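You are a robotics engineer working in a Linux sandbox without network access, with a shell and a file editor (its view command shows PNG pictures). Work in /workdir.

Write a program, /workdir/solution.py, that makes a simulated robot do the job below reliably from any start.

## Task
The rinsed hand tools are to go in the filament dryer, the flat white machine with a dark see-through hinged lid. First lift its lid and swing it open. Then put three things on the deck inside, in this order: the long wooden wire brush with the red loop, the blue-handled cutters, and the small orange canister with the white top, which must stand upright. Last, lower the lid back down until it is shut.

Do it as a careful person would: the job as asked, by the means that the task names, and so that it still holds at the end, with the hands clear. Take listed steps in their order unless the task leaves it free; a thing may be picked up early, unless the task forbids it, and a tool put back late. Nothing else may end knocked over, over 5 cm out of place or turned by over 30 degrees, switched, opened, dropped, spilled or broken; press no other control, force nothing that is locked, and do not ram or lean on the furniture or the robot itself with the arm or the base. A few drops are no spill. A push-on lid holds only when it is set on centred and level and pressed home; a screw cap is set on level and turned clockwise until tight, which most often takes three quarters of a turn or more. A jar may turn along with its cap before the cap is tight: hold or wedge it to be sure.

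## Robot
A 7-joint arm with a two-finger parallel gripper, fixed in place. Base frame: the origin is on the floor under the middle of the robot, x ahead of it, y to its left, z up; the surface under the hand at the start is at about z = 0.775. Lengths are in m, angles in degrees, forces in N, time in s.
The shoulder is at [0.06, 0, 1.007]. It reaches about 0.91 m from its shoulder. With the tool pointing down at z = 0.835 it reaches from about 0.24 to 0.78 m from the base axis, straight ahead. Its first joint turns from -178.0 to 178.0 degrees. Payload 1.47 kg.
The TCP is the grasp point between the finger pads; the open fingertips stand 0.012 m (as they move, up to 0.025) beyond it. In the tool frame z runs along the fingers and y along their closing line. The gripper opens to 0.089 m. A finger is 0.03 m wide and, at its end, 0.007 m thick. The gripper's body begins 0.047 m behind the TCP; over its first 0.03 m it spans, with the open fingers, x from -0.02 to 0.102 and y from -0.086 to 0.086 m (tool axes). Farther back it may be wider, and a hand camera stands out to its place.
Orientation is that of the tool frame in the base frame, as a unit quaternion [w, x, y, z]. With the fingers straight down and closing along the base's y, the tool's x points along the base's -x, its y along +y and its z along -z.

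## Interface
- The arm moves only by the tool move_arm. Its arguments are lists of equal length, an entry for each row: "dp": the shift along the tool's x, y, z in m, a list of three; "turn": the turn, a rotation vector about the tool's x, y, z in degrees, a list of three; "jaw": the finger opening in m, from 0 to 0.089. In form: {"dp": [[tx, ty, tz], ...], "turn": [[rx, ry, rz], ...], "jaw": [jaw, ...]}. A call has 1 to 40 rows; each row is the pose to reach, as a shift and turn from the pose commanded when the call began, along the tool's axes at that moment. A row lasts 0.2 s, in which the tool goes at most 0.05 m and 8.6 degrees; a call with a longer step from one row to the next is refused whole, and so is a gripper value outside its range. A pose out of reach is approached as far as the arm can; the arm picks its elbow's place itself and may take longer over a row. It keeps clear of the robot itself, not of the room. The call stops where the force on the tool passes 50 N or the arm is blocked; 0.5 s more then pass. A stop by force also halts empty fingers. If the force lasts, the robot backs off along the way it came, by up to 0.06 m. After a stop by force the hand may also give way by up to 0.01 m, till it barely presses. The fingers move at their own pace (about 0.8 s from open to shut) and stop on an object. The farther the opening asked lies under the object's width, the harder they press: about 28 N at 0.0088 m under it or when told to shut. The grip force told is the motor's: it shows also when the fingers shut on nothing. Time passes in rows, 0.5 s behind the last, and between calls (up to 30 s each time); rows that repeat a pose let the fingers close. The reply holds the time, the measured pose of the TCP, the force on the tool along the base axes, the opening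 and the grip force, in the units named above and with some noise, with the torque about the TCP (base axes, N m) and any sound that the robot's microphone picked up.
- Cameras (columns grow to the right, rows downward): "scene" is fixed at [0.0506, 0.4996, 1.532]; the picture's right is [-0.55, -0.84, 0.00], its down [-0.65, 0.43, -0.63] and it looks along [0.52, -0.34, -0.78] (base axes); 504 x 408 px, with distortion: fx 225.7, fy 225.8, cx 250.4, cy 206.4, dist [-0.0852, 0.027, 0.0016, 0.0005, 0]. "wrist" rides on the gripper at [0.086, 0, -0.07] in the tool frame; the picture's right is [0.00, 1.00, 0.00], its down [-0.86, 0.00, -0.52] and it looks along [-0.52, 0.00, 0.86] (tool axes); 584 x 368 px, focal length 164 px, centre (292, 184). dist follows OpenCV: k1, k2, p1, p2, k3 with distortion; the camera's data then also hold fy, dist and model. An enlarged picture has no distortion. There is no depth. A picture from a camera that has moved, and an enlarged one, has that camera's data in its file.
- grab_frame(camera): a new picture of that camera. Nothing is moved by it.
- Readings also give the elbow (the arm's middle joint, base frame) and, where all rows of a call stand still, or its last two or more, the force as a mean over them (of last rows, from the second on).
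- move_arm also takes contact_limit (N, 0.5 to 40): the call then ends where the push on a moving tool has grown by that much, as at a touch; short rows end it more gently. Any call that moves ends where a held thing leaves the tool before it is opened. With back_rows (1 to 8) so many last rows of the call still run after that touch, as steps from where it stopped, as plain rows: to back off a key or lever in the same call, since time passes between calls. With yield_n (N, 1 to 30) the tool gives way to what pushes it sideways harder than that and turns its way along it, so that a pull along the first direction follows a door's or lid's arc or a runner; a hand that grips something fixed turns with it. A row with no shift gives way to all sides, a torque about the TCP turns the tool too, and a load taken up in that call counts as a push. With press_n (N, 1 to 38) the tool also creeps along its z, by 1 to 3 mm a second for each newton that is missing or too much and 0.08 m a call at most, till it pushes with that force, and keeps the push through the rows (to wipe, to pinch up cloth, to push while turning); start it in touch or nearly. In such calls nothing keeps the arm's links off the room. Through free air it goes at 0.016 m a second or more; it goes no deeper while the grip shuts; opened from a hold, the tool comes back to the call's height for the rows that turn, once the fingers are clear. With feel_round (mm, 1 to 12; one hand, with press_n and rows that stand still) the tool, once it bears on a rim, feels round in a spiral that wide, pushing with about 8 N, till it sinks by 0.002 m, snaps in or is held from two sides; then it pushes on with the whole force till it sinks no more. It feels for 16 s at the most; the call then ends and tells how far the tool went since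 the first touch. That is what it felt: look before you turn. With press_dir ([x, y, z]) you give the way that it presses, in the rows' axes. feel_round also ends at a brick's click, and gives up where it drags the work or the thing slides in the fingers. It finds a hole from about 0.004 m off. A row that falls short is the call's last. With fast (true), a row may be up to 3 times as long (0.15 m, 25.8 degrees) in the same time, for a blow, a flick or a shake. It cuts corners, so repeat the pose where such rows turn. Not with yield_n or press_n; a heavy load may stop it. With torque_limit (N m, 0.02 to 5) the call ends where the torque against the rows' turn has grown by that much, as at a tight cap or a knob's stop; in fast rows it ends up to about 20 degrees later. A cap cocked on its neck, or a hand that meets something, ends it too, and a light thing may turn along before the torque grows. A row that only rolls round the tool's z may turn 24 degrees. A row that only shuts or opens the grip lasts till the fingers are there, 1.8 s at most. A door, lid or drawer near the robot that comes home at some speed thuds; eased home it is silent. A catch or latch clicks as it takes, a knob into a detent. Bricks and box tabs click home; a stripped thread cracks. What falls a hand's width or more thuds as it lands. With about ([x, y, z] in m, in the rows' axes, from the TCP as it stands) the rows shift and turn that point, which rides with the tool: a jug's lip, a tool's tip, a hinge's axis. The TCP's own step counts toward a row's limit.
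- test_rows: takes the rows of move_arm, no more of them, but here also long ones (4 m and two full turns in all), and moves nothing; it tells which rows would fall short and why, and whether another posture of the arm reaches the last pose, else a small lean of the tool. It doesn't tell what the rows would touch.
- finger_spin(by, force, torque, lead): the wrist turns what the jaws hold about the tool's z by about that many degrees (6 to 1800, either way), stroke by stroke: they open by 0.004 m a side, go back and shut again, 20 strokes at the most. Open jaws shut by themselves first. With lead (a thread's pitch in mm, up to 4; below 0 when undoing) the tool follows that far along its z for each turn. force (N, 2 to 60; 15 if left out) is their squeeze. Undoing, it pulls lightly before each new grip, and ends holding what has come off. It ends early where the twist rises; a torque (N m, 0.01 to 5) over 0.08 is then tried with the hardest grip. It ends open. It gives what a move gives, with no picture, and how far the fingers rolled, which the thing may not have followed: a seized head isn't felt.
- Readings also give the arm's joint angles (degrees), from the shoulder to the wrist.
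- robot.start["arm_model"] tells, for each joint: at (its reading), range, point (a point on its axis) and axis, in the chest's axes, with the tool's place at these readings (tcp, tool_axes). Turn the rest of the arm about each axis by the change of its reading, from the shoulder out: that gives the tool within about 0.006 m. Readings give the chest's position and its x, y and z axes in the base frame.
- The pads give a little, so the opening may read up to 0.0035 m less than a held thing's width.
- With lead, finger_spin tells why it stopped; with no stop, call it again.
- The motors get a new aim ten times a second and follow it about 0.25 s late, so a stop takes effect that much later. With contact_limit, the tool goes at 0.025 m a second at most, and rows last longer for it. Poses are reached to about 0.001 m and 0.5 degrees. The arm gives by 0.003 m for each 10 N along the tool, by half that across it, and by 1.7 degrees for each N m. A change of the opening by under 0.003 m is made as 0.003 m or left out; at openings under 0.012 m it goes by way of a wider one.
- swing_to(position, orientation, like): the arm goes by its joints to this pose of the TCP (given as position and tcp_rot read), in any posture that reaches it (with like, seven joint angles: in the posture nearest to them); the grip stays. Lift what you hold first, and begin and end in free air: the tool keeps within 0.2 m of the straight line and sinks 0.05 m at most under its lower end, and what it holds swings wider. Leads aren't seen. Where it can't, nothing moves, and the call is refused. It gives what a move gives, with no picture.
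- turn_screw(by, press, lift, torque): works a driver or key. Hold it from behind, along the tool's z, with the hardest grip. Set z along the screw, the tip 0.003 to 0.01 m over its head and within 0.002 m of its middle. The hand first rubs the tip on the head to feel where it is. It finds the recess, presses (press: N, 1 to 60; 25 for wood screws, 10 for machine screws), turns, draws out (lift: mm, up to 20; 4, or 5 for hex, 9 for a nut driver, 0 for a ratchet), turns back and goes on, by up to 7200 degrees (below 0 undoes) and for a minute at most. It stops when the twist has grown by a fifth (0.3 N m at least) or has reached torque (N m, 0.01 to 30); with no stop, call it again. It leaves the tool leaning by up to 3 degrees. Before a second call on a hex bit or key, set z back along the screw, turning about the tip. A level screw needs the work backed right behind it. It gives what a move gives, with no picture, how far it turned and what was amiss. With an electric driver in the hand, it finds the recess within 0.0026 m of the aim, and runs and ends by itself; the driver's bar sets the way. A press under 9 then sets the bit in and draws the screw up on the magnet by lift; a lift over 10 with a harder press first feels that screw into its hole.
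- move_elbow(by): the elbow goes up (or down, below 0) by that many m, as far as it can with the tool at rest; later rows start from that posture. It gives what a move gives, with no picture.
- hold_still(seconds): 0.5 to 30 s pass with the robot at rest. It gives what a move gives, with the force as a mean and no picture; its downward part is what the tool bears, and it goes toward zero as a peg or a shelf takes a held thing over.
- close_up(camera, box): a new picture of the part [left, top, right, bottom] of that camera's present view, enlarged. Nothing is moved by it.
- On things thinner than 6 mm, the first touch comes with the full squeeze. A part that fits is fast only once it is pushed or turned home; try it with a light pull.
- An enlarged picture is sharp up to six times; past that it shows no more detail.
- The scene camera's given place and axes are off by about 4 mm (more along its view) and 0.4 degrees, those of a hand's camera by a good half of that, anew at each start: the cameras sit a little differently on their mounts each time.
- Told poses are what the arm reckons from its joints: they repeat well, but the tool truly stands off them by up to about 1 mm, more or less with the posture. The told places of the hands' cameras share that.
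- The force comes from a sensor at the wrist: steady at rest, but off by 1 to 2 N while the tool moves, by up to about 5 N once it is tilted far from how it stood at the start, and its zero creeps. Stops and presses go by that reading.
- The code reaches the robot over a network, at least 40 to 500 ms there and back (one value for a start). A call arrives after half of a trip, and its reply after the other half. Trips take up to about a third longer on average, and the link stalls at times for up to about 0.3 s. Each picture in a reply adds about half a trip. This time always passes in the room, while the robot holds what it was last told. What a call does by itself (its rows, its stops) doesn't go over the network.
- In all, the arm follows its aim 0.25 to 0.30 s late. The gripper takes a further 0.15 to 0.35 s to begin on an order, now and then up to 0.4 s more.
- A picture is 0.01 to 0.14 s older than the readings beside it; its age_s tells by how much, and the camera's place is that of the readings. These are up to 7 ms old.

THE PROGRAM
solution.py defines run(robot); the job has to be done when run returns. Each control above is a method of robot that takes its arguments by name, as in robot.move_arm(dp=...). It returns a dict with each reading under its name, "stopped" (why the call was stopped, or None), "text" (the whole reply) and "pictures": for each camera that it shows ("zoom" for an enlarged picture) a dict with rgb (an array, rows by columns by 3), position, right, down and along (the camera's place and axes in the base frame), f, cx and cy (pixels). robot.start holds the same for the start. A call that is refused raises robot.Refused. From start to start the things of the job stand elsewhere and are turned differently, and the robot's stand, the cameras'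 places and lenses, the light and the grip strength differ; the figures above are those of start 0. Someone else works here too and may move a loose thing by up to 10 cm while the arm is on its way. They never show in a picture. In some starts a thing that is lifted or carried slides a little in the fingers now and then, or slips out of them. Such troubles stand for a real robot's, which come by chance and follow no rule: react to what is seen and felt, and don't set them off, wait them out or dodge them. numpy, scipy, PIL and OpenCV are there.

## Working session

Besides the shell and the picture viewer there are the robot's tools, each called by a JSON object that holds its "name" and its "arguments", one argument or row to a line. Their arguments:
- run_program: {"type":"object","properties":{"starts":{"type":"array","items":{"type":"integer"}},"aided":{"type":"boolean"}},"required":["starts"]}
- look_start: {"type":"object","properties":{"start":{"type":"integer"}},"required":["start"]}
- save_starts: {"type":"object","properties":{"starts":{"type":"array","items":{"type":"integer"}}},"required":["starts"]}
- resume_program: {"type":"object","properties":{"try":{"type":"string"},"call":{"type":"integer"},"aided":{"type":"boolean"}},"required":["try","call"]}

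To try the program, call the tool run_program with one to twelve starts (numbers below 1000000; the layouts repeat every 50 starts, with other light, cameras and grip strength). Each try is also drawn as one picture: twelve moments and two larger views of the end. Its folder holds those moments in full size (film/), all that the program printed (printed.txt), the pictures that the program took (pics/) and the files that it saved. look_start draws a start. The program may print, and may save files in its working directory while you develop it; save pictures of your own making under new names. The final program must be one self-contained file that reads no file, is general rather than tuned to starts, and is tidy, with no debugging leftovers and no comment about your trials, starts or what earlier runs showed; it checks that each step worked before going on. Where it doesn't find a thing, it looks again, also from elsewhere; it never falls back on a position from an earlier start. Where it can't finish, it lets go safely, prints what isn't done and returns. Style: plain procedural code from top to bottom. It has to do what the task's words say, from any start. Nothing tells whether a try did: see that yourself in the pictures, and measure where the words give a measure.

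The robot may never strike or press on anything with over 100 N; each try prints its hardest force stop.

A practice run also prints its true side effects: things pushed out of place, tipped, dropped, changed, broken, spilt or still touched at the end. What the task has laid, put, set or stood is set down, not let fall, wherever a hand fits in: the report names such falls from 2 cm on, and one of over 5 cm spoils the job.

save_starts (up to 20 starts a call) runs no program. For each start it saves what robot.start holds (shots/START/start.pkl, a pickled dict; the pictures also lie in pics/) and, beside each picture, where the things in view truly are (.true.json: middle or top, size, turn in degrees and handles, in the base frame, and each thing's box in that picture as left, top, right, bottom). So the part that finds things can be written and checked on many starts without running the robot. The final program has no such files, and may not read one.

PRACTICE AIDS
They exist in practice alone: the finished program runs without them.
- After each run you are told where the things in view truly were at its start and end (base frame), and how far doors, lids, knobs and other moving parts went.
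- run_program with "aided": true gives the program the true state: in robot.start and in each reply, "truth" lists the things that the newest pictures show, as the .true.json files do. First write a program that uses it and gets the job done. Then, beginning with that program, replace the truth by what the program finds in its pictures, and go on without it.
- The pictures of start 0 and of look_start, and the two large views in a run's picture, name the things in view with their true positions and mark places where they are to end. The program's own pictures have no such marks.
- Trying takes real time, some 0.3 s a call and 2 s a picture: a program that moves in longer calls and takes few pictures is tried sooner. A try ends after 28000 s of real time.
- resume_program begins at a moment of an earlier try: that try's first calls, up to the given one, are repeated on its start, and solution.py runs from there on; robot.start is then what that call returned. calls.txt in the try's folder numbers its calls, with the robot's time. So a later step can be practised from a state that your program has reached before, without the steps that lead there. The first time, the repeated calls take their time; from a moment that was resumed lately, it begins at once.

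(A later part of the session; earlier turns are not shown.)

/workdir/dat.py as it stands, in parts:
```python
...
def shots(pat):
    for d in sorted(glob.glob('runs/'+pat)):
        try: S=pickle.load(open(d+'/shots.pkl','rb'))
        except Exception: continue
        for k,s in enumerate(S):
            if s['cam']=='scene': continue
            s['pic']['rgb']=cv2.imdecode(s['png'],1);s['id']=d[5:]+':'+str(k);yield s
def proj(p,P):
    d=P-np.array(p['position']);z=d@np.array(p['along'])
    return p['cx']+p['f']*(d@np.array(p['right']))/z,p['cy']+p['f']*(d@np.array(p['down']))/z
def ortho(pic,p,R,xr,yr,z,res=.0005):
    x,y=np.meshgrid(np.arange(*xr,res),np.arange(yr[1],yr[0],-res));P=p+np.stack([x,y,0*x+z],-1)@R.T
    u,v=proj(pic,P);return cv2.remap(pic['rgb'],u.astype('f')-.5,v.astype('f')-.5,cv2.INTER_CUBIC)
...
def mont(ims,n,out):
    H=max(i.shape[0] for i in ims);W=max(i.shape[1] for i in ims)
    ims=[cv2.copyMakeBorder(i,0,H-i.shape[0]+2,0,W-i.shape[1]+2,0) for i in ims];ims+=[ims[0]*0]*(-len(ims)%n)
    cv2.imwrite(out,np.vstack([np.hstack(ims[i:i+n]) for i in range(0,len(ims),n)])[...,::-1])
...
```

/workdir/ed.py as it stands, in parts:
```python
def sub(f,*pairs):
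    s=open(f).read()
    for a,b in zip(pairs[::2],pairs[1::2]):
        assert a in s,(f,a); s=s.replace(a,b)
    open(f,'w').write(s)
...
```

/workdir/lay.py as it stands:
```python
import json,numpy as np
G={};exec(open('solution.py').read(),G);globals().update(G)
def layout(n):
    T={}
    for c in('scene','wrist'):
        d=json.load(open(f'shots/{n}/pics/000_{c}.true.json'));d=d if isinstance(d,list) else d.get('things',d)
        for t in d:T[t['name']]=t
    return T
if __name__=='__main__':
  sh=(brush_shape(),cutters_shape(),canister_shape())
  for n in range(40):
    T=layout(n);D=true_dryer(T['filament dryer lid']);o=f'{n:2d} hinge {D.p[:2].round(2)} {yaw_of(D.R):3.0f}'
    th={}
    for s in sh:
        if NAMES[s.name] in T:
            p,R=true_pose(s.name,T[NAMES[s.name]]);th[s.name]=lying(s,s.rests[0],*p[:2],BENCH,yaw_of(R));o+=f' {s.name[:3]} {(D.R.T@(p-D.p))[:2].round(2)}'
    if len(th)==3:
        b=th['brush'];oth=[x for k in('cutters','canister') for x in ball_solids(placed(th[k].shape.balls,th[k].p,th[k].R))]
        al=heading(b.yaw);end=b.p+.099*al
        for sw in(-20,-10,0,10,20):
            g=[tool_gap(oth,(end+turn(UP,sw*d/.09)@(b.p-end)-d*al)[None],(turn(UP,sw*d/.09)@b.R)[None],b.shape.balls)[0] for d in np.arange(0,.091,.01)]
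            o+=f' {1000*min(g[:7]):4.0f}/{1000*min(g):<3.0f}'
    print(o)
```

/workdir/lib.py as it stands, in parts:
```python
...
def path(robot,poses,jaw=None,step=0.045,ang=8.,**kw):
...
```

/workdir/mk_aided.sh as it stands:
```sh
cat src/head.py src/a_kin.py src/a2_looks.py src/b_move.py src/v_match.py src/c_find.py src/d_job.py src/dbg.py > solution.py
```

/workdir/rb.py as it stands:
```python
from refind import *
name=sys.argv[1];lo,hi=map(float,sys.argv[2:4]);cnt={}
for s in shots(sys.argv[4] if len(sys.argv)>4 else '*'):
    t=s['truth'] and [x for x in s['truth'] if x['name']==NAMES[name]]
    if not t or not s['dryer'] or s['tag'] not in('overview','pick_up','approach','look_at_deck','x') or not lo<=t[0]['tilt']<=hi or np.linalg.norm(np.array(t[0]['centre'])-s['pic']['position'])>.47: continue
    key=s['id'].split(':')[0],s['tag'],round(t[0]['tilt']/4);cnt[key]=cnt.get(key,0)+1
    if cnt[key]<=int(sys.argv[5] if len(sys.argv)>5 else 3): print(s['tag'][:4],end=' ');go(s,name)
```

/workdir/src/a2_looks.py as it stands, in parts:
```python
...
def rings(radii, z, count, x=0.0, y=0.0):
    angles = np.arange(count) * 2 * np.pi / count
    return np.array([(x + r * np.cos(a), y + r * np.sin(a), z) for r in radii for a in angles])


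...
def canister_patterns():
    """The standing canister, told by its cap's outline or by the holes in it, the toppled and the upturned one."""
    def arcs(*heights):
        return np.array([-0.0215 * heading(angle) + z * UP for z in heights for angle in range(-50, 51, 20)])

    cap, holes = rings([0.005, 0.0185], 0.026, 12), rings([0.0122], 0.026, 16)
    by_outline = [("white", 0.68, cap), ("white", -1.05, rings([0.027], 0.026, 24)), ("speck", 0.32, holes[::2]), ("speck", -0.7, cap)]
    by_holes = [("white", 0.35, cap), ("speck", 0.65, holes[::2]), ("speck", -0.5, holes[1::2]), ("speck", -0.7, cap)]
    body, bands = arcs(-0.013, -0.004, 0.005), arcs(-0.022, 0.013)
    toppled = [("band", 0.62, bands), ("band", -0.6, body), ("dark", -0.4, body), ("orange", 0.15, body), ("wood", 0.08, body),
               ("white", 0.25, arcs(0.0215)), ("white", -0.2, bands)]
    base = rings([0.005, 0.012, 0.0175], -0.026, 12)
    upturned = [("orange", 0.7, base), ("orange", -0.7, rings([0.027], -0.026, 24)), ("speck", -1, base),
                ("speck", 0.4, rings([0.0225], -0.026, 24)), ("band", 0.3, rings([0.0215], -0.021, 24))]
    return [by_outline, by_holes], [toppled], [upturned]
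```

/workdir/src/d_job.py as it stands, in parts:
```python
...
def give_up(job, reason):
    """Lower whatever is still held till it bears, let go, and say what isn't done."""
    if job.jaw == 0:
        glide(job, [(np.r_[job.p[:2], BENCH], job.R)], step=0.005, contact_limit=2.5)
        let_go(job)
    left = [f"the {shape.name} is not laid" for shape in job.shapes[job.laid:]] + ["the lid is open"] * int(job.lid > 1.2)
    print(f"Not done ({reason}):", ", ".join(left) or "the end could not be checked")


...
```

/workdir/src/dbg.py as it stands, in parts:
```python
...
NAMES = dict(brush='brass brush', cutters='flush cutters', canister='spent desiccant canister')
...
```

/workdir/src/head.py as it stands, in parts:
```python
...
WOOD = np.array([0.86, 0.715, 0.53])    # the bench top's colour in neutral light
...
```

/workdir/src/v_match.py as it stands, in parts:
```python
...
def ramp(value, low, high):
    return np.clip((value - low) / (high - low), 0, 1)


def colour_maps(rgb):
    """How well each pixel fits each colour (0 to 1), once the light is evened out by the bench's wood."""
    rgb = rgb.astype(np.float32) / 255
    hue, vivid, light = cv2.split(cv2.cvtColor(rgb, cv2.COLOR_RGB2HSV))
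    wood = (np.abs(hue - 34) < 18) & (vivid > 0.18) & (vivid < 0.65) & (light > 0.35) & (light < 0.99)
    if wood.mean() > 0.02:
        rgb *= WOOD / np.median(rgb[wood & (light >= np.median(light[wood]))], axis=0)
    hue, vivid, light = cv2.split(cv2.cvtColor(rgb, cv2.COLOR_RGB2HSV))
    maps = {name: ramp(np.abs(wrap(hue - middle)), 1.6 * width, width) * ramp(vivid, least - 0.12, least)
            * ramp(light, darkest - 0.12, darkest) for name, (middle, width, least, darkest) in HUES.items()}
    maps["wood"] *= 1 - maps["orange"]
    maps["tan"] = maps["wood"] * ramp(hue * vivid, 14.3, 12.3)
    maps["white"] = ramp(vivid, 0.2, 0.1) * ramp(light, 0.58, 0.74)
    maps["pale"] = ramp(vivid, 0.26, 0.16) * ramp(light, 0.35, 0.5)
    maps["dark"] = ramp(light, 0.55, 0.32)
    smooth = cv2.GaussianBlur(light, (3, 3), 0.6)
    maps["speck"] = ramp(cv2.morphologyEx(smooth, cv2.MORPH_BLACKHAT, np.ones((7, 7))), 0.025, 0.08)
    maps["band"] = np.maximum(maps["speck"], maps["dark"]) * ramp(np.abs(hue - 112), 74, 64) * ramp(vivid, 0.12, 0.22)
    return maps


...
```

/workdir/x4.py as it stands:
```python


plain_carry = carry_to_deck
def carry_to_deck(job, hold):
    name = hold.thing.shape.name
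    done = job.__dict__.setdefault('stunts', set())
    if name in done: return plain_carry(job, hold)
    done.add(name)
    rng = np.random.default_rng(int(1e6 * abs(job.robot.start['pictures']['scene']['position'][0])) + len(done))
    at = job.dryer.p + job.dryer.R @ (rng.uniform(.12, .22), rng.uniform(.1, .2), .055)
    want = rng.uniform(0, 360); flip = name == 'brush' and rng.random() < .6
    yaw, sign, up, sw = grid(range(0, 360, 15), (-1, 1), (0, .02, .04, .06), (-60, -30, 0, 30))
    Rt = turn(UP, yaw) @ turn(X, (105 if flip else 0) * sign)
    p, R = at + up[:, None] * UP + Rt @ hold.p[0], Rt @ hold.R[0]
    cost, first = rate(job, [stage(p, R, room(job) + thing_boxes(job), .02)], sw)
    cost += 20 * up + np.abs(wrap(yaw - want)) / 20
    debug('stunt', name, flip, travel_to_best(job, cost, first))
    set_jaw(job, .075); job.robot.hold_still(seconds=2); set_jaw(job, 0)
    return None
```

```bash
cd /workdir && timeout 300 python3 rb.py brush 0 10 '019*' 1 2>&1 | cut -c1-200 | sed 's/at \[.*true//' ; cat > /tmp/uc.py <<'E'
import sys;sys.path.insert(0,'/workdir')
from refind import *
S=list(shots('019_start116'));ims=[]
for k in (24,25,26):
    s=S[k];c=np.array(s['all'][NAMES['canister']]['centre']);print(s['all'][NAMES['canister']])
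    ims.append(ortho(s['pic'],c,np.eye(3),(-.06,.06),(-.06,.06),.026,.0004))
mont(ims,3,'v/uc.png')
E
python3 /tmp/uc.py
```

```text
over 102:3  0.93 rest 0  [ 0.3289  0.4823 -0.044 ] tilt 5 ERR 8mm -3deg || 0:0.93 0L:0.73 1:0.52 1L:0.38 2:0.61 0.6s
pick 102:6  0.93 rest 0  [ 0.3332  0.4831 -0.044 ] tilt 5 ERR 1mm -1deg || 0:0.93 0L:0.75 1L:0.44 2:0.48 2L:0.51 0.7s
over 102:7  0.93 rest 0  [ 0.3278  0.3843 -0.046 ] tilt 0 ERR 5mm -0deg || 0:0.93 1:0.45 1L:0.29 2:0.57 0.6s
pick 102:8  0.99 rest 0  [ 0.3278  0.3843 -0.046 ] tilt 0 ERR 2mm 0deg || 0:0.99 1:0.61 2:0.49 2L:0.16 0.6s
look 102:13  0.98 rest 0  [0.1177 0.0082 0.008 ] tilt 1 ERR 6mm 1deg || 0:0.98 1:0.40 2:0.56 0.7s
over 104:3  0.74 rest 0  [ 0.3449  0.484  -0.044 ] tilt 5 ERR 3mm -4deg || 0:0.74 0L:0.52 1:0.45 1L:0.30 2:0.57 0.6s
pick 104:6  0.88 rest 0  [ 0.3432  0.4806 -0.044 ] tilt 5 ERR 2mm -1deg || 0:0.88 0L:0.63 1:0.48 1L:0.24 2:0.61 0.6s
over 104:7  0.83 rest 0  [ 0.3502  0.3665 -0.046 ] tilt 0 ERR 1mm -0deg || 0:0.83 1:0.46 1L:0.23 2:0.53 0.6s
pick 104:8  0.89 rest 0  [ 0.3502  0.3665 -0.046 ] tilt 0 ERR 1mm -0deg || 0:0.89 1:0.58 2:0.48 0.6s
over 105:3  0.82 rest 0  [ 0.3374  0.4817 -0.044 ] tilt 5 ERR 2mm -4deg || 0:0.82 0L:0.65 1:0.45 1L:0.37 2:0.57 0.6s
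pick 105:6  0.96 rest 0  [ 0.3373  0.4806 -0.044 ] tilt 5 ERR 0mm -1deg || 0:0.96 0L:0.65 1:0.42 1L:0.33 2:0.57 0.6s
over 105:7  0.89 rest 0  [ 0.3452  0.3642 -0.046 ] tilt 0 ERR 1mm -0deg || 0:0.89 1:0.51 2:0.62 0.6s
pick 105:8  0.97 rest 0  [ 0.3452  0.3642 -0.046 ] tilt 0 ERR 3mm -0deg || 0:0.97 1:0.55 2:0.46 0.6s
look 105:12  0.98 rest 0  [0.1418 0.0011 0.007 ] tilt 1 ERR 3mm 0deg || 0:0.98 1:0.45 2:0.42 0.9s
over 107:3  0.83 rest 0  [ 0.3443  0.4844 -0.044 ] tilt 5 ERR 3mm -4deg || 0:0.83 0L:0.56 1:0.46 1L:0.40 2:0.59 0.6s
pick 107:13  0.81 rest 0  [ 0.3471  0.4823 -0.044 ] tilt 5 ERR 3mm -1deg || 0:0.81 0L:0.66 1L:0.37 2:0.43 2L:0.26 0.6s
over 107:14  0.79 rest 0  [ 0.3504  0.37   -0.046 ] tilt 0 ERR 2mm 0deg || 0:0.79 1:0.52 2:0.56 0.6s
pick 107:15  0.85 rest 0  [ 0.3504  0.37   -0.046 ] tilt 0 ERR 3mm -0deg || 0:0.85 1:0.57 2:0.46 0.6s
look 107:19  0.86 rest 0  [0.1497 0.0065 0.008 ] tilt 1 ERR 1mm 0deg || 0:0.86 1:0.39 2:0.41 0.8s
over 110:3  0.80 rest 0  [ 0.336   0.4868 -0.044 ] tilt 5 ERR 4mm -3deg || 0:0.80 0L:0.59 1:0.43 1L:0.23 2:0.57 0.6s
pick 110:6  0.89 rest 0  [ 0.3336  0.4868 -0.044 ] tilt 5 ERR 4mm -1deg || 0:0.89 0L:0.63 1:0.48 1L:0.27 2:0.63 0.6s
over 110:7  0.87 rest 0  [ 0.3324  0.3819 -0.046 ] tilt 0 ERR 2mm -1deg || 0:0.87 1:0.54 2:0.58 0.6s
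pick 110:8  0.92 rest 0  [ 0.3324  0.3819 -0.046 ] tilt 0 ERR 4mm -2deg || 0:0.92 1:0.60 2:0.54 0.6s
look 110:14  0.91 rest 0  [0.1398 0.0092 0.007 ] tilt 1 ERR 2mm -0deg || 0:0.91 1:0.40 2:0.43 0.9s
over 113:3  0.89 rest 0  [ 0.34    0.4812 -0.044 ] tilt 5 ERR 7mm -4deg || 0:0.89 0L:0.59 1:0.47 1L:0.42 2:0.60 0.6s
pick 113:6  0.91 rest 0  [ 0.3389  0.481  -0.044 ] tilt 5 ERR 3mm 0deg || 0:0.91 0L:0.61 1:0.47 1L:0.40 2:0.54 2L:0.33 0.6s
over 113:7  0.95 rest 0  [ 0.348   0.3708 -0.046 ] tilt 0 ERR 4mm -0deg || 0:0.95 1:0.48 1L:0.40 2:0.57 0.6s
pick 113:8  0.96 rest 0  [ 0.348   0.3708 -0.046 ] tilt 0 ERR 1mm 0deg || 0:0.96 1:0.54 2:0.46 0.6s
over 116:3  0.92 rest 0  [ 0.3349  0.4838 -0.044 ] tilt 5 ERR 2mm -4deg || 0:0.92 0L:0.74 1L:0.40 2:0.49 0.6s
pick 116:9  0.84 rest 0  [ 0.3335  0.4834 -0.044 ] tilt 5 ERR 2mm 0deg || 0:0.84 0L:0.71 1L:0.35 2:0.48 2L:0.39 0.6s
over 116:10  0.93 rest 0  [ 0.3692  0.3751 -0.046 ] tilt 0 ERR 3mm -0deg || 0:0.93 1:0.40 1L:0.33 2:0.47 0.6s
pick 116:11  0.91 rest 0  [ 0.3692  0.3751 -0.046 ] tilt 0 ERR 3mm -1deg || 0:0.91 1:0.49 1L:0.22 2:0.59 0.6s
look 116:17  0.95 rest 0  [0.1285 0.0006 0.007 ] tilt 1 ERR 1mm -0deg || 0:0.95 1:0.40 2:0.42 0.8s
over 119:3  0.78 rest 0  [ 0.3397  0.4823 -0.044 ] tilt 5 ERR 5mm -3deg || 0:0.78 0L:0.56 1:0.46 1L:0.35 2:0.58 0.6s
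pick 119:13  0.87 rest 0  [ 0.3398  0.4829 -0.044 ] tilt 5 ERR 2mm -0deg || 0:0.87 0L:0.69 1:0.47 1L:0.38 2:0.53 2L:0.16 0.6s
over 119:14  0.86 rest 0  [ 0.3467  0.3756 -0.046 ] tilt 0 ERR 3mm -1deg || 0:0.86 1:0.45 1L:0.48 2:0.59 0.6s
pick 119:15  0.93 rest 0  [ 0.3467  0.3756 -0.046 ] tilt 0 ERR 2mm -1deg || 0:0.93 1:0.57 2:0.49 0.6s
{'name': 'spent desiccant canister', 'centre': [0.635, 0.003, 0.801], 'size': [0.045, 0.045, 0.052], 'yaw': -140.0, 'tilt': 180, 'foot_top_z': [0.775, 0.827]}
{'name': 'spent desiccant canister', 'centre': [0.635, 0.003, 0.801], 'size': [0.045, 0.045, 0.052], 'yaw': -140.0, 'tilt': 180, 'foot_top_z': [0.775, 0.827]}
{'name': 'spent desiccant canister', 'centre': [0.635, 0.003, 0.801], 'size': [0.045, 0.045, 0.052], 'yaw': -140.0, 'tilt': 180, 'foot_top_z': [0.775, 0.827]}
```

View /workdir/v/uc.png

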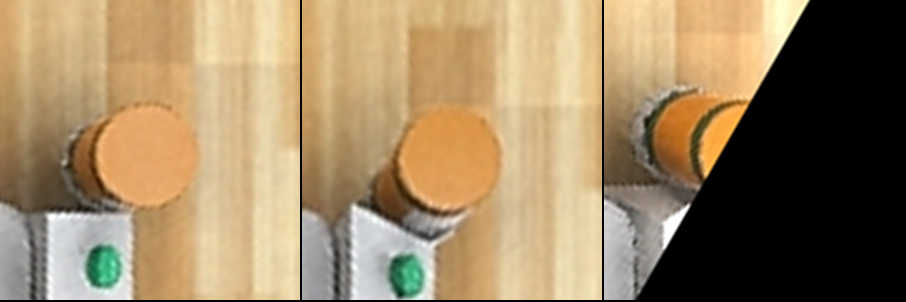

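```bash
cd /workdir && cat > /tmp/uc.py <<'E'
import sys;sys.path.insert(0,'/workdir')
from refind import *
S=list(shots('019_start116'));ims=[]
for k in (24,25):
    s=S[k];c=np.array(s['all'][NAMES['canister']]['centre'])
    rgb=s['pic']['rgb'].astype(np.float32)/255
    hue, vivid, light = cv2.split(cv2.cvtColor(rgb, cv2.COLOR_RGB2HSV))
    wood = (np.abs(hue - 34) < 18) & (vivid > 0.18) & (vivid < 0.65) & (light > 0.35) & (light < 0.99)
    rgb *= WOOD / np.median(rgb[wood & (light >= np.median(light[wood]))], axis=0)
    H=cv2.cvtColor(rgb, cv2.COLOR_RGB2HSV)
    print('wood hue',np.percentile(H[wood][:,0],[1,10,50,90]),'sat',np.percentile(H[wood][:,1],[10,50,90,99]))
    for r in (.005,.012,.018,.027,.035):
        u,v=proj(s['pic'],c+rings([r],.026,16));x=H[v.astype(int),u.astype(int)];print(r,x.mean(0),x.std(0))
E
python3 /tmp/uc.py
```

```text
wood hue [23.7908 28.68   33.     36.1862] sat [0.197  0.3518 0.4791 0.5515]
0.005 [28.2552  0.5305  0.8805] [0.5487 0.0062 0.0087]
0.012 [28.3541  0.5352  0.8789] [0.69   0.0076 0.0042]
0.018 [29.0009  0.5332  0.855 ] [0.9934 0.0296 0.0476]
0.027 [30.7617  0.3961  0.71  ] [4.4557 0.143  0.143 ]
0.035 [61.5927  0.3164  0.7291] [74.0468  0.1325  0.1337]
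wood hue [25.2593 29.3987 33.261  36.9276] sat [0.1981 0.3522 0.4831 0.5442]
0.005 [30.3525  0.6286  0.8578] [0.3606 0.0131 0.0093]
0.012 [30.2141  0.6338  0.8583] [0.8105 0.0291 0.0098]
0.018 [30.5859  0.5856  0.8287] [0.894  0.0417 0.0396]
0.027 [32.64    0.4026  0.7019] [3.5828 0.1391 0.1774]
0.035 [49.7673  0.3784  0.7058] [63.0682  0.1222  0.1646]
```

```bash
cd /workdir && cat ed.py && python3 - <<'E'
from ed import *
sub('src/v_match.py','''    maps["white"] =''','''    maps["amber"] = ramp(vivid - 0.015 * np.abs(hue - 20), 0.32, 0.4) * ramp(hue, 15, 22) * ramp(light, 0.5, 0.7)
    maps["white"] =''')
sub('src/a2_looks.py','''    upturned = [("orange", 0.7, base), ("orange", -0.7, rings([0.027], -0.026, 24)), ("speck", -1, base),
                ("speck", 0.4, rings([0.0225], -0.026, 24)), ("band", 0.3, rings([0.0215], -0.021, 24))]''','''    upturned = [("amber", 0.65, base), ("amber", -0.7, rings([0.027], -0.026, 24)), ("speck", -1, base),
                ("speck", 0.5, rings([0.0225], -0.026, 24)), ("white", 0.5, rings([0.0215], 0.0215, 24))]''')
sub('src/d_job.py','''f"the {shape.name} is not laid"''','''f"{shape.name} not laid"''','''["the lid is open"]''','''["lid not shut"]''')
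E
sh mk_aided.sh; python3 refind.py 019_start116:canister:24,25,26 | cut -c1-200; timeout 500 python3 rb.py canister 0 120 '019*' 1 2>&1 | cut -c1-200 | sed 's/at \[.*true//'
```

```text
def sub(f,*pairs):
    s=open(f).read()
    for a,b in zip(pairs[::2],pairs[1::2]):
        assert a in s,(f,a); s=s.replace(a,b)
    open(f,'w').write(s)
def cut(f,a,b,new):
    s=open(f).read();i=s.index(a);j=s.index(b,i) if b else len(s);open(f,'w').write(s[:i]+new+s[j:])
116:24  0.86 rest 2 at [ 0.2989  0.1399 -0.026 ] yaw 0 | true [ 0.2998  0.1426 -0.026 ] tilt 180 ERR 3mm 0deg || 0:0.47 1:0.44 2:0.86 0.4s
116:25  1.00 rest 2 at [ 0.2975  0.1395 -0.026 ] yaw 0 | true [ 0.2998  0.1426 -0.026 ] tilt 180 ERR 4mm 0deg || 0:0.35 1:0.43 2:1.00 0.4s
116:26  0.54 rest 2 at [0.2043 0.1055 0.029 ] yaw 0 | true [ 0.2998  0.1426 -0.026 ] tilt 180 ERR 102mm 0deg || 0:0.42 1:0.33 2:0.54 0.3s
over 102:3  0.99 rest 0  [ 0.1965  0.2486 -0.026 ] tilt 0 ERR 3mm 0deg || 0:0.99 1:0.33 2:0.48 0.3s
look 102:5  0.76 rest 0  [ 0.1965  0.2486 -0.026 ] tilt 0 ERR 5mm 0deg || 0:0.76 1:0.35 2:0.55 0.3s
pick 102:6  0.21 rest 1  [ 0.2007  0.2494 -0.026 ] tilt 0 ERR 113mm -162deg || 0:0.10 1:0.21 2:0.11 0.2s
over 104:3  0.89 rest 0  [ 0.2344  0.407  -0.026 ] tilt 0 ERR 1mm 0deg || 0:0.89 1:0.33 2:0.50 0.2s
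pick 104:6  1.00 rest 0  [ 0.2328  0.4037 -0.026 ] tilt 0 ERR 3mm 0deg || 0:1.00 1:0.33 2:0.68 0.2s
over 105:3  0.94 rest 0  [ 0.3729  0.1909 -0.026 ] tilt 0 ERR 1mm 0deg || 0:0.94 1:0.33 2:0.37 0.3s
look 105:5  0.86 rest 0  [ 0.3729  0.1909 -0.026 ] tilt 0 ERR 1mm 0deg || 0:0.86 1:0.33 2:0.50 0.3s
pick 105:6  0.19 rest 1  [ 0.3727  0.1898 -0.026 ] tilt 0 ERR 133mm -44deg || 0:0.09 1:0.19 2:0.07 0.2s
over 105:19  0.73 rest 1  [ 0.1853  0.1521 -0.03  ] tilt 88 ERR 10mm -47deg || 0:0.41 1:0.73 2:0.70 0.5s
pick 105:20  0.49 rest 2  [ 0.1853  0.1521 -0.03  ] tilt 88 ERR 45mm 0deg || 0:0.47 1:0.47 2:0.49 0.4s
over 107:3  0.33 rest 0  [ 0.444   0.2038 -0.026 ] tilt 0 ERR 20mm 0deg || 0:0.33 1:0.33 2:0.23 0.2s
look 107:12  0.38 rest 1  [ 0.444   0.2038 -0.026 ] tilt 0 ERR 182mm -163deg || 0:0.16 1:0.38 2:0.31 0.3s
pick 107:13  0.29 rest 0  [ 0.4468  0.2017 -0.026 ] tilt 0 ERR 133mm 0deg || 0:0.29 1:0.25 2:0.22 0.2s
over 110:3  0.94 rest 0  [ 0.4897  0.2936 -0.026 ] tilt 0 ERR 3mm 0deg || 0:0.94 1:0.32 2:0.53 0.2s
pick 110:6  0.45 rest 1  [ 0.4873  0.2936 -0.026 ] tilt 0 ERR 40mm 5deg || 0:0.36 1:0.45 2:0.14 0.3s
look 110:59  1.00 rest 0  [ 0.175  -0.0466  0.025 ] tilt 0 ERR 1mm 0deg || 0:1.00 1:0.46 2:0.58 0.4s
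over 113:3  0.91 rest 0  [ 0.4885  0.3209 -0.026 ] tilt 0 ERR 5mm 0deg || 0:0.91 1:0.34 2:0.50 0.2s
pick 113:6  0.25 rest 0  [ 0.4875  0.3206 -0.026 ] tilt 0 ERR 56mm 0deg || 0:0.25 1:0.21 2:0.14 0.2s
over 116:3  0.49 rest 2  [ 0.5103  0.2184 -0.026 ] tilt 0 ERR 121mm 0deg || 0:0.35 1:0.32 2:0.49 0.2s
pick 116:9  0.20 rest 1  [ 0.5089  0.218  -0.026 ] tilt 0 ERR 139mm 177deg || 0:0.13 1:0.20 2:0.20 0.2s
over 119:3  0.33 rest 0  [ 0.4664  0.1938 -0.026 ] tilt 0 ERR 13mm 0deg || 0:0.33 1:0.30 2:0.16 0.2s
pick 119:13  0.19 rest 1  [ 0.4665  0.1944 -0.026 ] tilt 0 ERR 139mm 21deg || 0:0.12 1:0.19 2:0.12 0.2s
```

```bash
cd /workdir && python3 - <<'E'
from ed import *
sub('src/a2_looks.py','''[("amber", 0.65, base), ("amber", -0.7, rings([0.027], -0.026, 24)), ("speck", -1, base),
                ("speck", 0.5, rings([0.0225], -0.026, 24)), ("white", 0.5, rings([0.0215], 0.0215, 24))]''','''[("amber", 0.57, base), ("amber", -0.8, rings([0.027], -0.026, 24)), ("speck", -1.2, base),
                ("speck", 0.4, rings([0.0225], -0.026, 24)), ("white", 0.35, rings([0.0215], 0.0215, 24))]''')
E
sh mk_aided.sh; python3 refind.py 019_start116:canister:24,25,26 019_start105:canister:19,20 019_start104:canister:6| cut -c1-200; sh mk_exp.sh x4.py
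```

```text
116:24  0.71 rest 2 at [ 0.2988  0.1398 -0.026 ] yaw 0 | true [ 0.2998  0.1426 -0.026 ] tilt 180 ERR 3mm 0deg || 0:0.47 1:0.44 2:0.71 0.4s
116:25  0.83 rest 2 at [ 0.2974  0.1395 -0.026 ] yaw 0 | true [ 0.2998  0.1426 -0.026 ] tilt 180 ERR 4mm 0deg || 0:0.35 1:0.43 2:0.83 0.4s
116:26  0.42 rest 0 at [0.1995 0.0894 0.029 ] yaw 0 | true [ 0.2998  0.1426 -0.026 ] tilt 180 ERR 114mm 0deg || 0:0.42 1:0.33 2:0.36 0.3s
105:19  0.73 rest 1 at [ 0.1845  0.1425 -0.03  ] yaw -47 | true [ 0.1853  0.1521 -0.03  ] tilt 88 ERR 10mm -47deg || 0:0.41 1:0.73 2:0.52 0.5s
105:20  0.47 rest 0 at [ 0.1861  0.1855 -0.026 ] yaw 0 | true [ 0.1853  0.1521 -0.03  ] tilt 88 ERR 33mm 0deg || 0:0.47 1:0.47 2:0.33 0.4s
104:6  1.00 rest 0 at [ 0.2362  0.4041 -0.026 ] yaw 0 | true [ 0.2328  0.4037 -0.026 ] tilt 0 ERR 3mm 0deg || 0:1.00 1:0.33 2:0.50 0.2s
```

{"name": "run_program", "arguments": {
  "starts": [104,113,116,119,105],
  "aided": true
}}

```text
start 104: the program ran to its end; ended at 433 s after 230 calls; force stops 0; side effects: none; picture: runs/020_start104/film.png
truly, at the start (base frame, m): filament dryer lid middle [0.47, -0.19, 0.888], turned to -0.0 degrees (shut 0.0, open 100.0); brass brush middle [0.673, 0.294, 0.788], turned 0.0 degrees; flush cutters middle [0.805, 0.024, 0.78], turned 2.0 degrees; spent desiccant canister middle [0.56, 0.215, 0.801], turned -22.0 degrees; isopropyl bottle cap middle [0.343, 0.212, 0.928], turned 91.0 degrees
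truly, at the end (base frame, m): filament dryer lid middle [0.469, -0.19, 0.888], turned to -0.0 degrees (shut 0.0, open 100.0); filament dryer middle [0.484, -0.19, 0.808], turned 90.0 degrees; filament dryer heat dial middle [0.623, -0.225, 0.824], turned to 0.0 degrees (shut 0.0, open 120.0); filament dryer power switch middle [0.63, -0.284, 0.822], turned to -0.0 degrees (shut 0.0, open 44.0); empty spool middle [0.4, -0.484, 0.836], turned 10.0 degrees; filament dryer cord middle [0.29, -0.237, 0.79]; filament dryer plug middle [0.29, -0.09, 0.83], turned -6.0 degrees; winder take up turntable middle [0.4, -0.484, 0.8], turned to -0.0 degrees (shut 0.0, open 360.0); untrimmed phone stand middle [0.72, -0.27, 0.815], turned 90.0 degrees; spool winder crank middle [0.583, -0.6, 0.894], turned to -0.0 degrees (shut 0.0, open 360.0); purple filament spool middle [0.685, -0.455, 0.808], turned 0.0 degrees
truly, parts that move: filament dryer lid turns from 0 (shut) to 100 (open) degrees: -0 at the start, -0 to 89.1 on the way, -0 at the end; winder take up turntable turns from 0 (shut) to 360 (open) degrees: -0 at the start, -0 to -0 on the way, -0 at the end; spool winder crank turns from 0 (shut) to 360 (open) degrees: -0 at the start, -0 to -0 on the way, -0 at the end; filament dryer heat dial turns from 0 (shut) to 120 (open) degrees: 0 at the start, 0 to 0 on the way, 0 at the end; filament dryer power switch turns from 0 (shut) to 44 (open) degrees: -0 at the start, -0 to -0 on the way, -0 at the end; flush cutters handle turns from 0 (shut) to 19 (open) degrees: -0 at the start, -0 to -0 on the way, -0 at the end; filament dryer start button slides from 0 (shut) to 4 (open) mm: -0 at the start, -0 to -0 on the way, -0 at the end
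Done: the three things are in the dryer and its lid is shut.

start 113: the program ran to its end; ended at 490 s after 261 calls; force stops 0; side effects: none; picture: runs/020_start113/film.png
truly, at the start (base frame, m): filament dryer lid middle [0.47, -0.19, 0.888], turned to -0.0 degrees (shut 0.0, open 100.0); brass brush middle [0.673, 0.294, 0.788], turned 0.0 degrees; flush cutters middle [0.452, 0.052, 0.78], turned 12.0 degrees; spent desiccant canister middle [0.819, 0.135, 0.801], turned -62.0 degrees; filament dryer plug middle [0.29, -0.09, 0.83], turned -6.0 degrees
truly, at the end (base frame, m): filament dryer lid middle [0.469, -0.19, 0.888], turned to -0.0 degrees (shut 0.0, open 100.0); filament dryer middle [0.484, -0.19, 0.808], turned 90.0 degrees; filament dryer heat dial middle [0.623, -0.225, 0.824], turned to 0.0 degrees (shut 0.0, open 120.0); filament dryer power switch middle [0.63, -0.284, 0.822], turned to -0.0 degrees (shut 0.0, open 44.0); filament dryer plug middle [0.29, -0.09, 0.83], turned -6.0 degrees; untrimmed phone stand middle [0.72, -0.27, 0.815], turned 90.0 degrees; filament dryer cord middle [0.29, -0.237, 0.79]; empty spool middle [0.4, -0.484, 0.836], turned 10.0 degrees
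truly, parts that move: filament dryer lid turns from 0 (shut) to 100 (open) degrees: -0 at the start, -0 to 89.4 on the way, -0 at the end; flush cutters handle turns from 0 (shut) to 19 (open) degrees: -0 at the start, -0 to -0 on the way, -0 at the end; filament dryer heat dial turns from 0 (shut) to 120 (open) degrees: 0 at the start, 0 to 0 on the way, 0 at the end; filament dryer power switch turns from 0 (shut) to 44 (open) degrees: -0 at the start, -0 to -0 on the way, -0 at the end; winder take up turntable turns from 0 (shut) to 360 (open) degrees: -0 at the start, -0 to -0 on the way, -0 at the end; spool winder crank turns from 0 (shut) to 360 (open) degrees: -0 at the start, -0 to -0 on the way, -0 at the end; filament dryer start button slides from 0 (shut) to 4 (open) mm: -0 at the start, -0 to -0 on the way, -0 at the end
Done: the three things are in the dryer and its lid is shut.

start 116: the program ran to its end; ended at 466 s after 241 calls; force stops 0; side effects: none; picture: runs/020_start116/film.png
truly, at the start (base frame, m): filament dryer lid middle [0.47, -0.14, 0.888], turned to -0.0 degrees (shut 0.0, open 100.0); brass brush middle [0.673, 0.344, 0.788], turned 0.0 degrees; flush cutters middle [0.629, 0.135, 0.78], turned -15.0 degrees; spent desiccant canister middle [0.845, 0.079, 0.801], turned 128.0 degrees
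truly, at the end (base frame, m): filament dryer lid middle [0.47, -0.14, 0.888], turned to -0.0 degrees (shut 0.0, open 100.0); filament dryer heat dial middle [0.623, -0.175, 0.824], turned to 0.0 degrees (shut 0.0, open 120.0); filament dryer middle [0.485, -0.14, 0.808], turned 90.0 degrees; filament dryer power switch middle [0.63, -0.234, 0.822], turned to -0.0 degrees (shut 0.0, open 44.0); filament dryer plug middle [0.29, -0.04, 0.83], turned -6.0 degrees; untrimmed phone stand middle [0.72, -0.22, 0.815], turned 90.0 degrees; filament dryer cord middle [0.29, -0.187, 0.79]; empty spool middle [0.4, -0.434, 0.836], turned 10.0 degrees
truly, parts that move: filament dryer lid turns from 0 (shut) to 100 (open) degrees: -0 at the start, -0 to 89.4 on the way, -0 at the end; flush cutters handle turns from 0 (shut) to 19 (open) degrees: -0 at the start, -0 to -0 on the way, -0 at the end; filament dryer heat dial turns from 0 (shut) to 120 (open) degrees: 0 at the start, 0 to 0 on the way, 0 at the end; filament dryer power switch turns from 0 (shut) to 44 (open) degrees: -0 at the start, -0 to -0 on the way, -0 at the end; winder take up turntable turns from 0 (shut) to 360 (open) degrees: -0 at the start, -0 to -0 on the way, -0 at the end; spool winder crank turns from 0 (shut) to 360 (open) degrees: -0 at the start, -0 to -0 on the way, -0 at the end; filament dryer start button slides from 0 (shut) to 4 (open) mm: -0 at the start, -0 to -0 on the way, -0 at the end; winder supply turntable turns from 0 (shut) to 360 (open) degrees: 0 at the start, 0 to 0 on the way, 0 at the end
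Done: the three things are in the dryer and its lid is shut.

start 119: the program ran to its end; ended at 793 s after 354 calls; force stops 0; side effects: brass brush tipped; brass brush was dropped, not set down; brass brush was let fall 12 cm into its place; picture: runs/020_start119/film.png
truly, at the start (base frame, m): filament dryer lid middle [0.47, -0.14, 0.888], turned to -0.0 degrees (shut 0.0, open 100.0); brass brush middle [0.673, 0.344, 0.788], turned 0.0 degrees; flush cutters middle [0.389, 0.126, 0.78], turned -114.0 degrees; spent desiccant canister middle [0.799, 0.057, 0.801], turned 71.0 degrees
truly, at the end (base frame, m): filament dryer lid middle [0.286, -0.142, 0.972], turned to 85.9 degrees (shut 0.0, open 100.0); brass brush middle [0.574, 0.004, 0.79], turned -87.0 degrees; filament dryer deck top [0.465, -0.141, 0.829], turned 90.0 degrees; flush cutters middle [0.389, 0.126, 0.78], turned -114.0 degrees; spent desiccant canister middle [0.799, 0.057, 0.801], turned 71.0 degrees; filament dryer start button middle [0.618, -0.042, 0.819], slid to -0.0 (shut 0.0, open 0.004); filament dryer heat dial middle [0.623, -0.175, 0.823], turned to 0.0 degrees (shut 0.0, open 120.0); filament dryer middle [0.485, -0.141, 0.81], turned 90.0 degrees; filament dryer power switch middle [0.63, -0.234, 0.821], turned to -0.0 degrees (shut 0.0, open 44.0); flush cutters handle middle [0.394, 0.18, 0.78], turned to -0.0 degrees (shut 0.0, open 19.0); untrimmed phone stand middle [0.72, -0.22, 0.815], turned 90.0 degrees; isopropyl bottle middle [0.343, 0.262, 0.854], turned 91.0 degrees; isopropyl bottle cap middle [0.343, 0.262, 0.928], turned 91.0 degrees; red filament spool middle [0.573, 0.426, 0.808], turned -12.0 degrees; purple filament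 spool middle [0.685, -0.405, 0.808], turned 0.0 degrees
truly, parts that move: filament dryer lid turns from 0 (shut) to 100 (open) degrees: -0 at the start, -0 to 89.3 on the way, 85.9 at the end; filament dryer power switch turns from 0 (shut) to 44 (open) degrees: -0 at the start, -0 to -0 on the way, -0 at the end; winder take up turntable turns from 0 (shut) to 360 (open) degrees: -0 at the start, -0 to -0 on the way, -0 at the end; spool winder crank turns from 0 (shut) to 360 (open) degrees: -0 at the start, -0 to -0 on the way, -0 at the end; filament dryer heat dial turns from 0 (shut) to 120 (open) degrees: 0 at the start, 0 to 0 on the way, 0 at the end; flush cutters handle turns from 0 (shut) to 19 (open) degrees: -0 at the start, -0 to -0 on the way, -0 at the end; filament dryer start button slides from 0 (shut) to 4 (open) mm: -0 at the start, -0 to -0 on the way, -0 at the end; winder supply turntable turns from 0 (shut) to 360 (open) degrees: 0 at the start, 0 to 0 on the way, 0 at the end
Not done (the brush could not be brought to the deck): brush not laid, cutters not laid, canister not laid, lid not shut

start 105: the program ran to its end; ended at 432 s after 228 calls; force stops 0; side effects: none; picture: runs/020_start105/film.png
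truly, at the start (base frame, m): filament dryer lid middle [0.502, 0.233, 0.888], turned to -0.0 degrees (shut 0.0, open 100.0); brass brush middle [0.304, 0.719, 0.788], turned 45.0 degrees; flush cutters middle [0.311, 0.48, 0.78], turned -40.0 degrees; spent desiccant canister middle [0.533, 0.537, 0.801], turned 158.0 degrees
truly, at the end (base frame, m): filament dryer lid middle [0.502, 0.233, 0.888], turned to -0.0 degrees (shut 0.0, open 100.0); filament dryer middle [0.512, 0.243, 0.808], turned 135.0 degrees; filament dryer heat dial middle [0.635, 0.316, 0.824], turned to 0.0 degrees (shut 0.0, open 120.0); filament dryer power switch middle [0.682, 0.28, 0.822], turned to -0.0 degrees (shut 0.0, open 44.0); empty spool middle [0.66, -0.024, 0.836], turned 55.0 degrees; filament dryer cord middle [0.408, 0.073, 0.79]; filament dryer plug middle [0.304, 0.177, 0.83], turned 39.0 degrees; untrimmed phone stand middle [0.735, 0.353, 0.815], turned 135.0 degrees; winder take up turntable middle [0.66, -0.024, 0.8], turned to -0.0 degrees (shut 0.0, open 360.0); purple filament spool middle [0.841, 0.198, 0.808], turned 45.0 degrees; spool winder crank middle [0.872, 0.023, 0.894], turned to -0.0 degrees (shut 0.0, open 360.0)
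truly, parts that move: filament dryer lid turns from 0 (shut) to 100 (open) degrees: -0 at the start, -0 to 89.2 on the way, -0 at the end; winder take up turntable turns from 0 (shut) to 360 (open) degrees: -0 at the start, -0 to -0 on the way, -0 at the end; spool winder crank turns from 0 (shut) to 360 (open) degrees: -0 at the start, -0 to -0 on the way, -0 at the end; filament dryer heat dial turns from 0 (shut) to 120 (open) degrees: 0 at the start, 0 to 0 on the way, 0 at the end; filament dryer power switch turns from 0 (shut) to 44 (open) degrees: -0 at the start, -0 to -0 on the way, -0 at the end; flush cutters handle turns from 0 (shut) to 19 (open) degrees: -0 at the start, -0 to -0 on the way, -0 at the end; filament dryer start button slides from 0 (shut) to 4 (open) mm: -0 at the start, -0 to -0 on the way, -0 at the end
Done: the three things are in the dryer and its lid is shut.
```

```bash
cd /workdir; sh lg.sh 020; grep -n -E "brush|shot|down|stunt" runs/020_start119/log.txt | sed -n 14,70p | cut -c1-220
```

```text
== runs/020_start104 Done: the three things are in the dryer and its lid is shut.
| H | bru 2,180,0,0,0,0,0 c4.0 w25 drawn23 low-1 | bru 0,0,20,0,0,0,0 c0.4 w16 stunt brush False 530 (bru 0.72 tilt17 ERR 10mm -2deg) | bru 0,0,20,0,0,0,0 c0.2 w16 low18 off6 wall-231 | bru 0,0,20,0,0,0,0 c0.4 w16 low-1 off3 wall26 | cut 0,180,-20,0,0,0,-40 c1.4 w12 stunt cutters False 2 | cut 0,0,-20,0,0,0,0 c1.1 w12 low-2 off1 wall23 | can 11,180,-30,0,0,0,0 c1.4 w44 stunt canister False 402 | can 5,0,-20,0,0,0,0 c1.2 w44 low-1 off0 wall27 | H lid1.0 lid-0.1
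== runs/020_start105 Done: the three things are in the dryer and its lid is shut.
| H | bru 2,180,-10,5,0,0,-40 c4.4 w24 drawn21 low1 | bru 0,0,20,0,0,0,-40 c0.6 w16 stunt brush True 725 low20 | bru 0,0,20,0,0,0,-40 c0.6 w16 low-1 off2 wall28 | cut 0,0,10,0,0,0,0 c1.8 w12 stunt cutters False 738 | cut 0,0,10,0,0,0,0 c1.5 w12 low-2 off1 wall18 | can 0,0,40,0,0,0,-20 c1.1 w43 stunt canister False 754 | can 0,0,-30,0,0,0,0 c1.0 (can 0.57 tilt88 ERR 32mm 0deg) | can 0,180,50,0,0,0,0 c1.8 w43 low1 off1 wall51 | H lid1.0 lid-0.3
== runs/020_start113 Done: the three things are in the dryer and its lid is shut.
| H | bru 2,0,10,0,0,0,0 c4.0 w25 drawn23 low1 | bru 0,0,20,0,0,0,0 c0.4 w16 stunt brush False 246 | bru 3,180,60,0,0,0,0 c3.5 w3 low19 UNSEEN | bru 3,180,60,0,0,0,0 c4.2 w30 turn over ((0.0), (5.058262696058483)) 240.6 #118 turned [-0.0003  0.0004  0.01 | bru 0,180,20,0,0,0,0 c0.2 w16 low0 off1 wall32 | cut 3,180,20,0,0,0,0 c1.4 w12 stunt cutters False 479 | cut 3,0,20,0,0,0,0 c1.8 w12 low0 off1 wall25 | can 11,180,50,0,0,0,-20 c1.5 w44 stunt canister False 722 | can 7,180,50,0,0,0,0 c1.4 w44 low1 off3 wall50 | H lid1.0 lid-0.0
== runs/020_start116 Done: the three things are in the dryer and its lid is shut.
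| H | bru 2,0,10,0,0,15,-40 c4.3 w26 drawn24 low0 | bru 0,180,20,5,0,0,-20 c0.5 w16 drawn16 low0 | bru 0,180,20,5,0,0,-20 c0.5 w16 stunt brush True 229 low23 | bru 0,180,20,5,0,0,-20 c0.5 w16 low-1 off2 wall28 | cut 3,180,10,0,0,0,0 c1.3 w11 stunt cutters False 752 | cut 0,0,20,-5,0,0,0 c1.9 w12 low-1 off1 wall23 | can 12,180,30,0,0,0,-60 c1.4 w44 stunt canister False 750 | can 0,0,-30,0,0,0,0 c0.9 (can 0.55 tilt88 ERR 30mm 0deg) | can 0,180,30,0,0,0,0 c1.6 w43 low-1 off1 wall26 | H lid1.0 lid0.6
== runs/020_start119 Not done (the brush could not be brought to the deck): brush
| H | bru 2,0,10,0,0,0,-20 c4.1 w26 drawn24 low0 | bru 0,0,20,0,0,0,0 c0.4 w16 stunt brush False 154 | bru 0,0,20,-15,0,0,-80 c6.3 | bru 0,180,-10,15,0,0,25 c6.0 | bru 1,0,-20,-15,0,0,-20 c5.6 (bru 0.56 tilt64 ERR 35mm 9deg) | bru 1,0,20,-15,0,0,-80 c6.4 | bru 1,180,20,15,0,0,-80 c6.4 | bru 1,180,-20,15,0,0,-80 c6.3 | bru 0,0,20,-15,0,0,-80 c7.0 | bru 2,0,10,-15,0,0,0 c10.6 | bru 0,180,-10,15,0,0,25 c7.4 | bru 1,0,-20,-15,0,0,-20 c7.7 (bru 0.54 tilt64 ERR 35mm 9deg) | bru 1,0,20,-15,0,0,-80 c7.9 | bru 1,180,-20,15,0,0,0 c8.6 | bru 0,0,-20,-15,0,0,-20 c5.2 (bru 0.58 tilt64 ERR 30mm 10deg) | bru 0,0,20,-15,0,0,-80 c8.4 | bru 2,180,-10,15,0,0,0 c11.1 | bru 0,180,-10,15,0,0,25 c9.5 | bru 0,180,20,15,0,0,-80 c6.0 | bru 2,0,-20,-15,0,0,0 c9.1 (bru 0.55 tilt64 ERR 99mm -177deg) | bru 1,0,20,-15,0,0,-80 c9.1 | bru 0,0,-20,-15,0,0,-20 c7.3 | bru 0,180,-30,15,0,0,-20 c6.9 | bru 0,180,20,15,0,0,-80 c7.7
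47:   brush 0.78 rest 0 at [ 0.3416  0.4808 -0.044 ] yaw 89 | true [ 0.3398  0.4823 -0.044 ] tilt 5 ERR 2mm -1deg
50:shot 9 overview #25
51:   brush none | true [ 0.3398  0.4823 -0.044 ] tilt 5
54:shot 10 overview #29
61:   brush none | true [ 0.3398  0.4823 -0.044 ] tilt 5
64:shot 11 overview #31
66:   brush 0.75 rest 0 at [ 0.3408  0.48   -0.044 ] yaw 89 | true [ 0.3398  0.4823 -0.044 ] tilt 5 ERR 2mm -1deg
80:shot 12 look_at_deck #50
83:   brush none | true [ 0.3396  0.4831 -0.044 ] tilt 5
86:pick brush [  2.   0.  10.   0.   0.   0. -20.] [ 35.213   44.6864 -20.      70.4827  25.7311  64.9754 -78.56  ] 0.046 4.079999999999999
87:shot 13 approach #54
88:   brush 0.87 rest 0 at [ 0.3398  0.4816 -0.044 ] yaw 91 | true [ 0.3396  0.4831 -0.044 ] tilt 5 ERR 1mm 1deg
89: 125.7 #57 down [0. 0. 0.] | p [0.6715, 0.2892, 0.8028] F [0.7, 0.0, 0.1] w 0.046 q [32, 50, -15, 74, 25, 56, -80] lid 89.3 [0.335, -0.14, 0.833] 
94:shot 14 overview #65
96:   brush 0.85 rest 0 at [ 0.348   0.3736 -0.044 ] yaw 79 | true [ 0.3485  0.3757 -0.046 ] tilt 0 ERR 2mm -0deg
99:pick brush [ 0.  0. 20.  0.  0.  0.  0.] [ 16.1709  36.1724   0.      84.606   22.6761  51.9877 -75.6156] 0.046 0.38391729538759833
100:shot 15 approach #67
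101:   brush 0.93 rest 0 at [ 0.3481  0.3739 -0.044 ] yaw 79 | true [ 0.3485  0.3757 -0.046 ] tilt 0 ERR 2mm -0deg
102: 154.8 #70 down [0. 0. 0.] | p [0.6794, 0.2393, 0.8036] F [0.7, 0.5, -1.0] w 0.0455 q [15, 42, 2, 87, 25, 44, -79] lid 89.3 [0.335, -0.14, 0.833] 
115:stunt brush False 154
117:shot 16 overview #88
118:   brush 0.60 rest 0 at [ 0.2388  0.1444 -0.044 ] yaw -3 | true [ 0.2406  0.1481 -0.042 ] tilt 64 ERR 4mm -6deg
121:shot 17 overview #90
122:   brush 0.61 rest 0 at [ 0.2373  0.1459 -0.044 ] yaw -2 | true [ 0.2406  0.1481 -0.042 ] tilt 64 ERR 4mm -5deg
126:shot 18 overview #92
128:   brush 0.75 rest 0 at [ 0.2407  0.1458 -0.044 ] yaw 1 | true [ 0.2406  0.1481 -0.042 ] tilt 64 ERR 2mm -2deg
131:pick brush [  0.   0.  20. -15.   0.   0. -80.] [ 84.9968  33.2691 -80.     131.5932  34.3777  27.0747 -20.2472] 0.028 6.317455983628346
132:shot 19 approach #98
133:   brush 0.61 rest 0 at [ 0.2376  0.147  -0.044 ] yaw -2 | true [ 0.2406  0.1481 -0.042 ] tilt 64 ERR 3mm -5deg
134: 213.1 #101 down [-0.0003 -0.0002  0.0278] | p [0.5734, 0.0131, 0.8353] F [-1.0, 0.3, 1.2] w 0.0279 q [77, 35, -69, 133, 36, 21, -17] lid 89.3 [0.335, -0.14, 0.833] stopped in row 4: the force on the tool changed by 
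136:shot 20 overview #110
137:   brush none | true [ 0.2406  0.1481 -0.042 ] tilt 64
140:shot 21 overview #112
141:   brush none | true [ 0.2406  0.1481 -0.042 ] tilt 64
144:shot 22 overview #116
145:   brush 0.65 rest 0 at [ 0.238   0.1473 -0.044 ] yaw -2 | true [ 0.2406  0.1481 -0.042 ] tilt 64 ERR 3mm -5deg
148:shot 23 overview #119
149:   brush 0.83 rest 0 at [ 0.2381  0.1469 -0.044 ] yaw -1 | true [ 0.2406  0.1481 -0.042 ] tilt 64 ERR 3mm -4deg
152:pick brush [  0. 180. -10.  15.   0.   0.  25.] [ -17.6627   11.7178   25.      121.2165  -30.8959   44.0896 -151.9489] 0.028 6.016529599897162
153:shot 24 approach #122
154:   brush 0.76 rest 0 at [ 0.2408  0.1483 -0.044 ] yaw -2 | true [ 0.2406  0.1481 -0.042 ] tilt 64 ERR 0mm -5deg
155: 266.4 #125 down [-0.0003  0.0003  0.0287] | p [0.5816, 0.0145, 0.8351] F [0.1, 0.5, 1.2] w 0.0275 q [-15, 17, 22, 122, -37, 40, -146] lid 89.2 [0.335, -0.14, 0.833] stopped in row 4: the force on the tool changed by
158:shot 25 overview #131
159:   brush none | true [ 0.2406  0.1481 -0.042 ] tilt 64
162:shot 26 overview #134
164:   brush 0.79 rest 0 at [ 0.2395  0.1465 -0.044 ] yaw 3 | true [ 0.2406  0.1481 -0.042 ] tilt 64 ERR 2mm 0deg
167:pick brush [  1.   0. -20. -15.   0.   0. -20.] [ 20.7963  39.7455 -20.      76.2525  -1.5661  86.2484   2.7283] 0.028 5.6320602486205065
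168:shot 27 approach #137
169:   brush 0.56 rest 2 at [ 0.265   0.1731 -0.03  ] yaw 12 | true [ 0.2406  0.1481 -0.042 ] tilt 64 ERR 35mm 9deg
170:shot 28 overview #139
171:   brush 0.61 rest 0 at [ 0.2377  0.1484 -0.044 ] yaw -3 | true [ 0.2406  0.1481 -0.042 ] tilt 64 ERR 3mm -6deg
174:shot 29 overview #141
175:   brush none | true [ 0.2406  0.1481 -0.042 ] tilt 64
178:shot 30 overview #143
179:   brush 0.66 rest 0 at [ 0.239   0.1486 -0.044 ] yaw -2 | true [ 0.2406  0.1481 -0.042 ] tilt 64 ERR 2mm -5deg
183:shot 31 overview #145
184:   brush 0.82 rest 0 at [ 0.2378  0.1469 -0.044 ] yaw -1 | true [ 0.2406  0.1481 -0.042 ] tilt 64 ERR 3mm -4deg
```

```bash
cd /workdir && sh mk_aided.sh && rm -rf src_020 && cp -r src src_020
```

```text
(no output)
```

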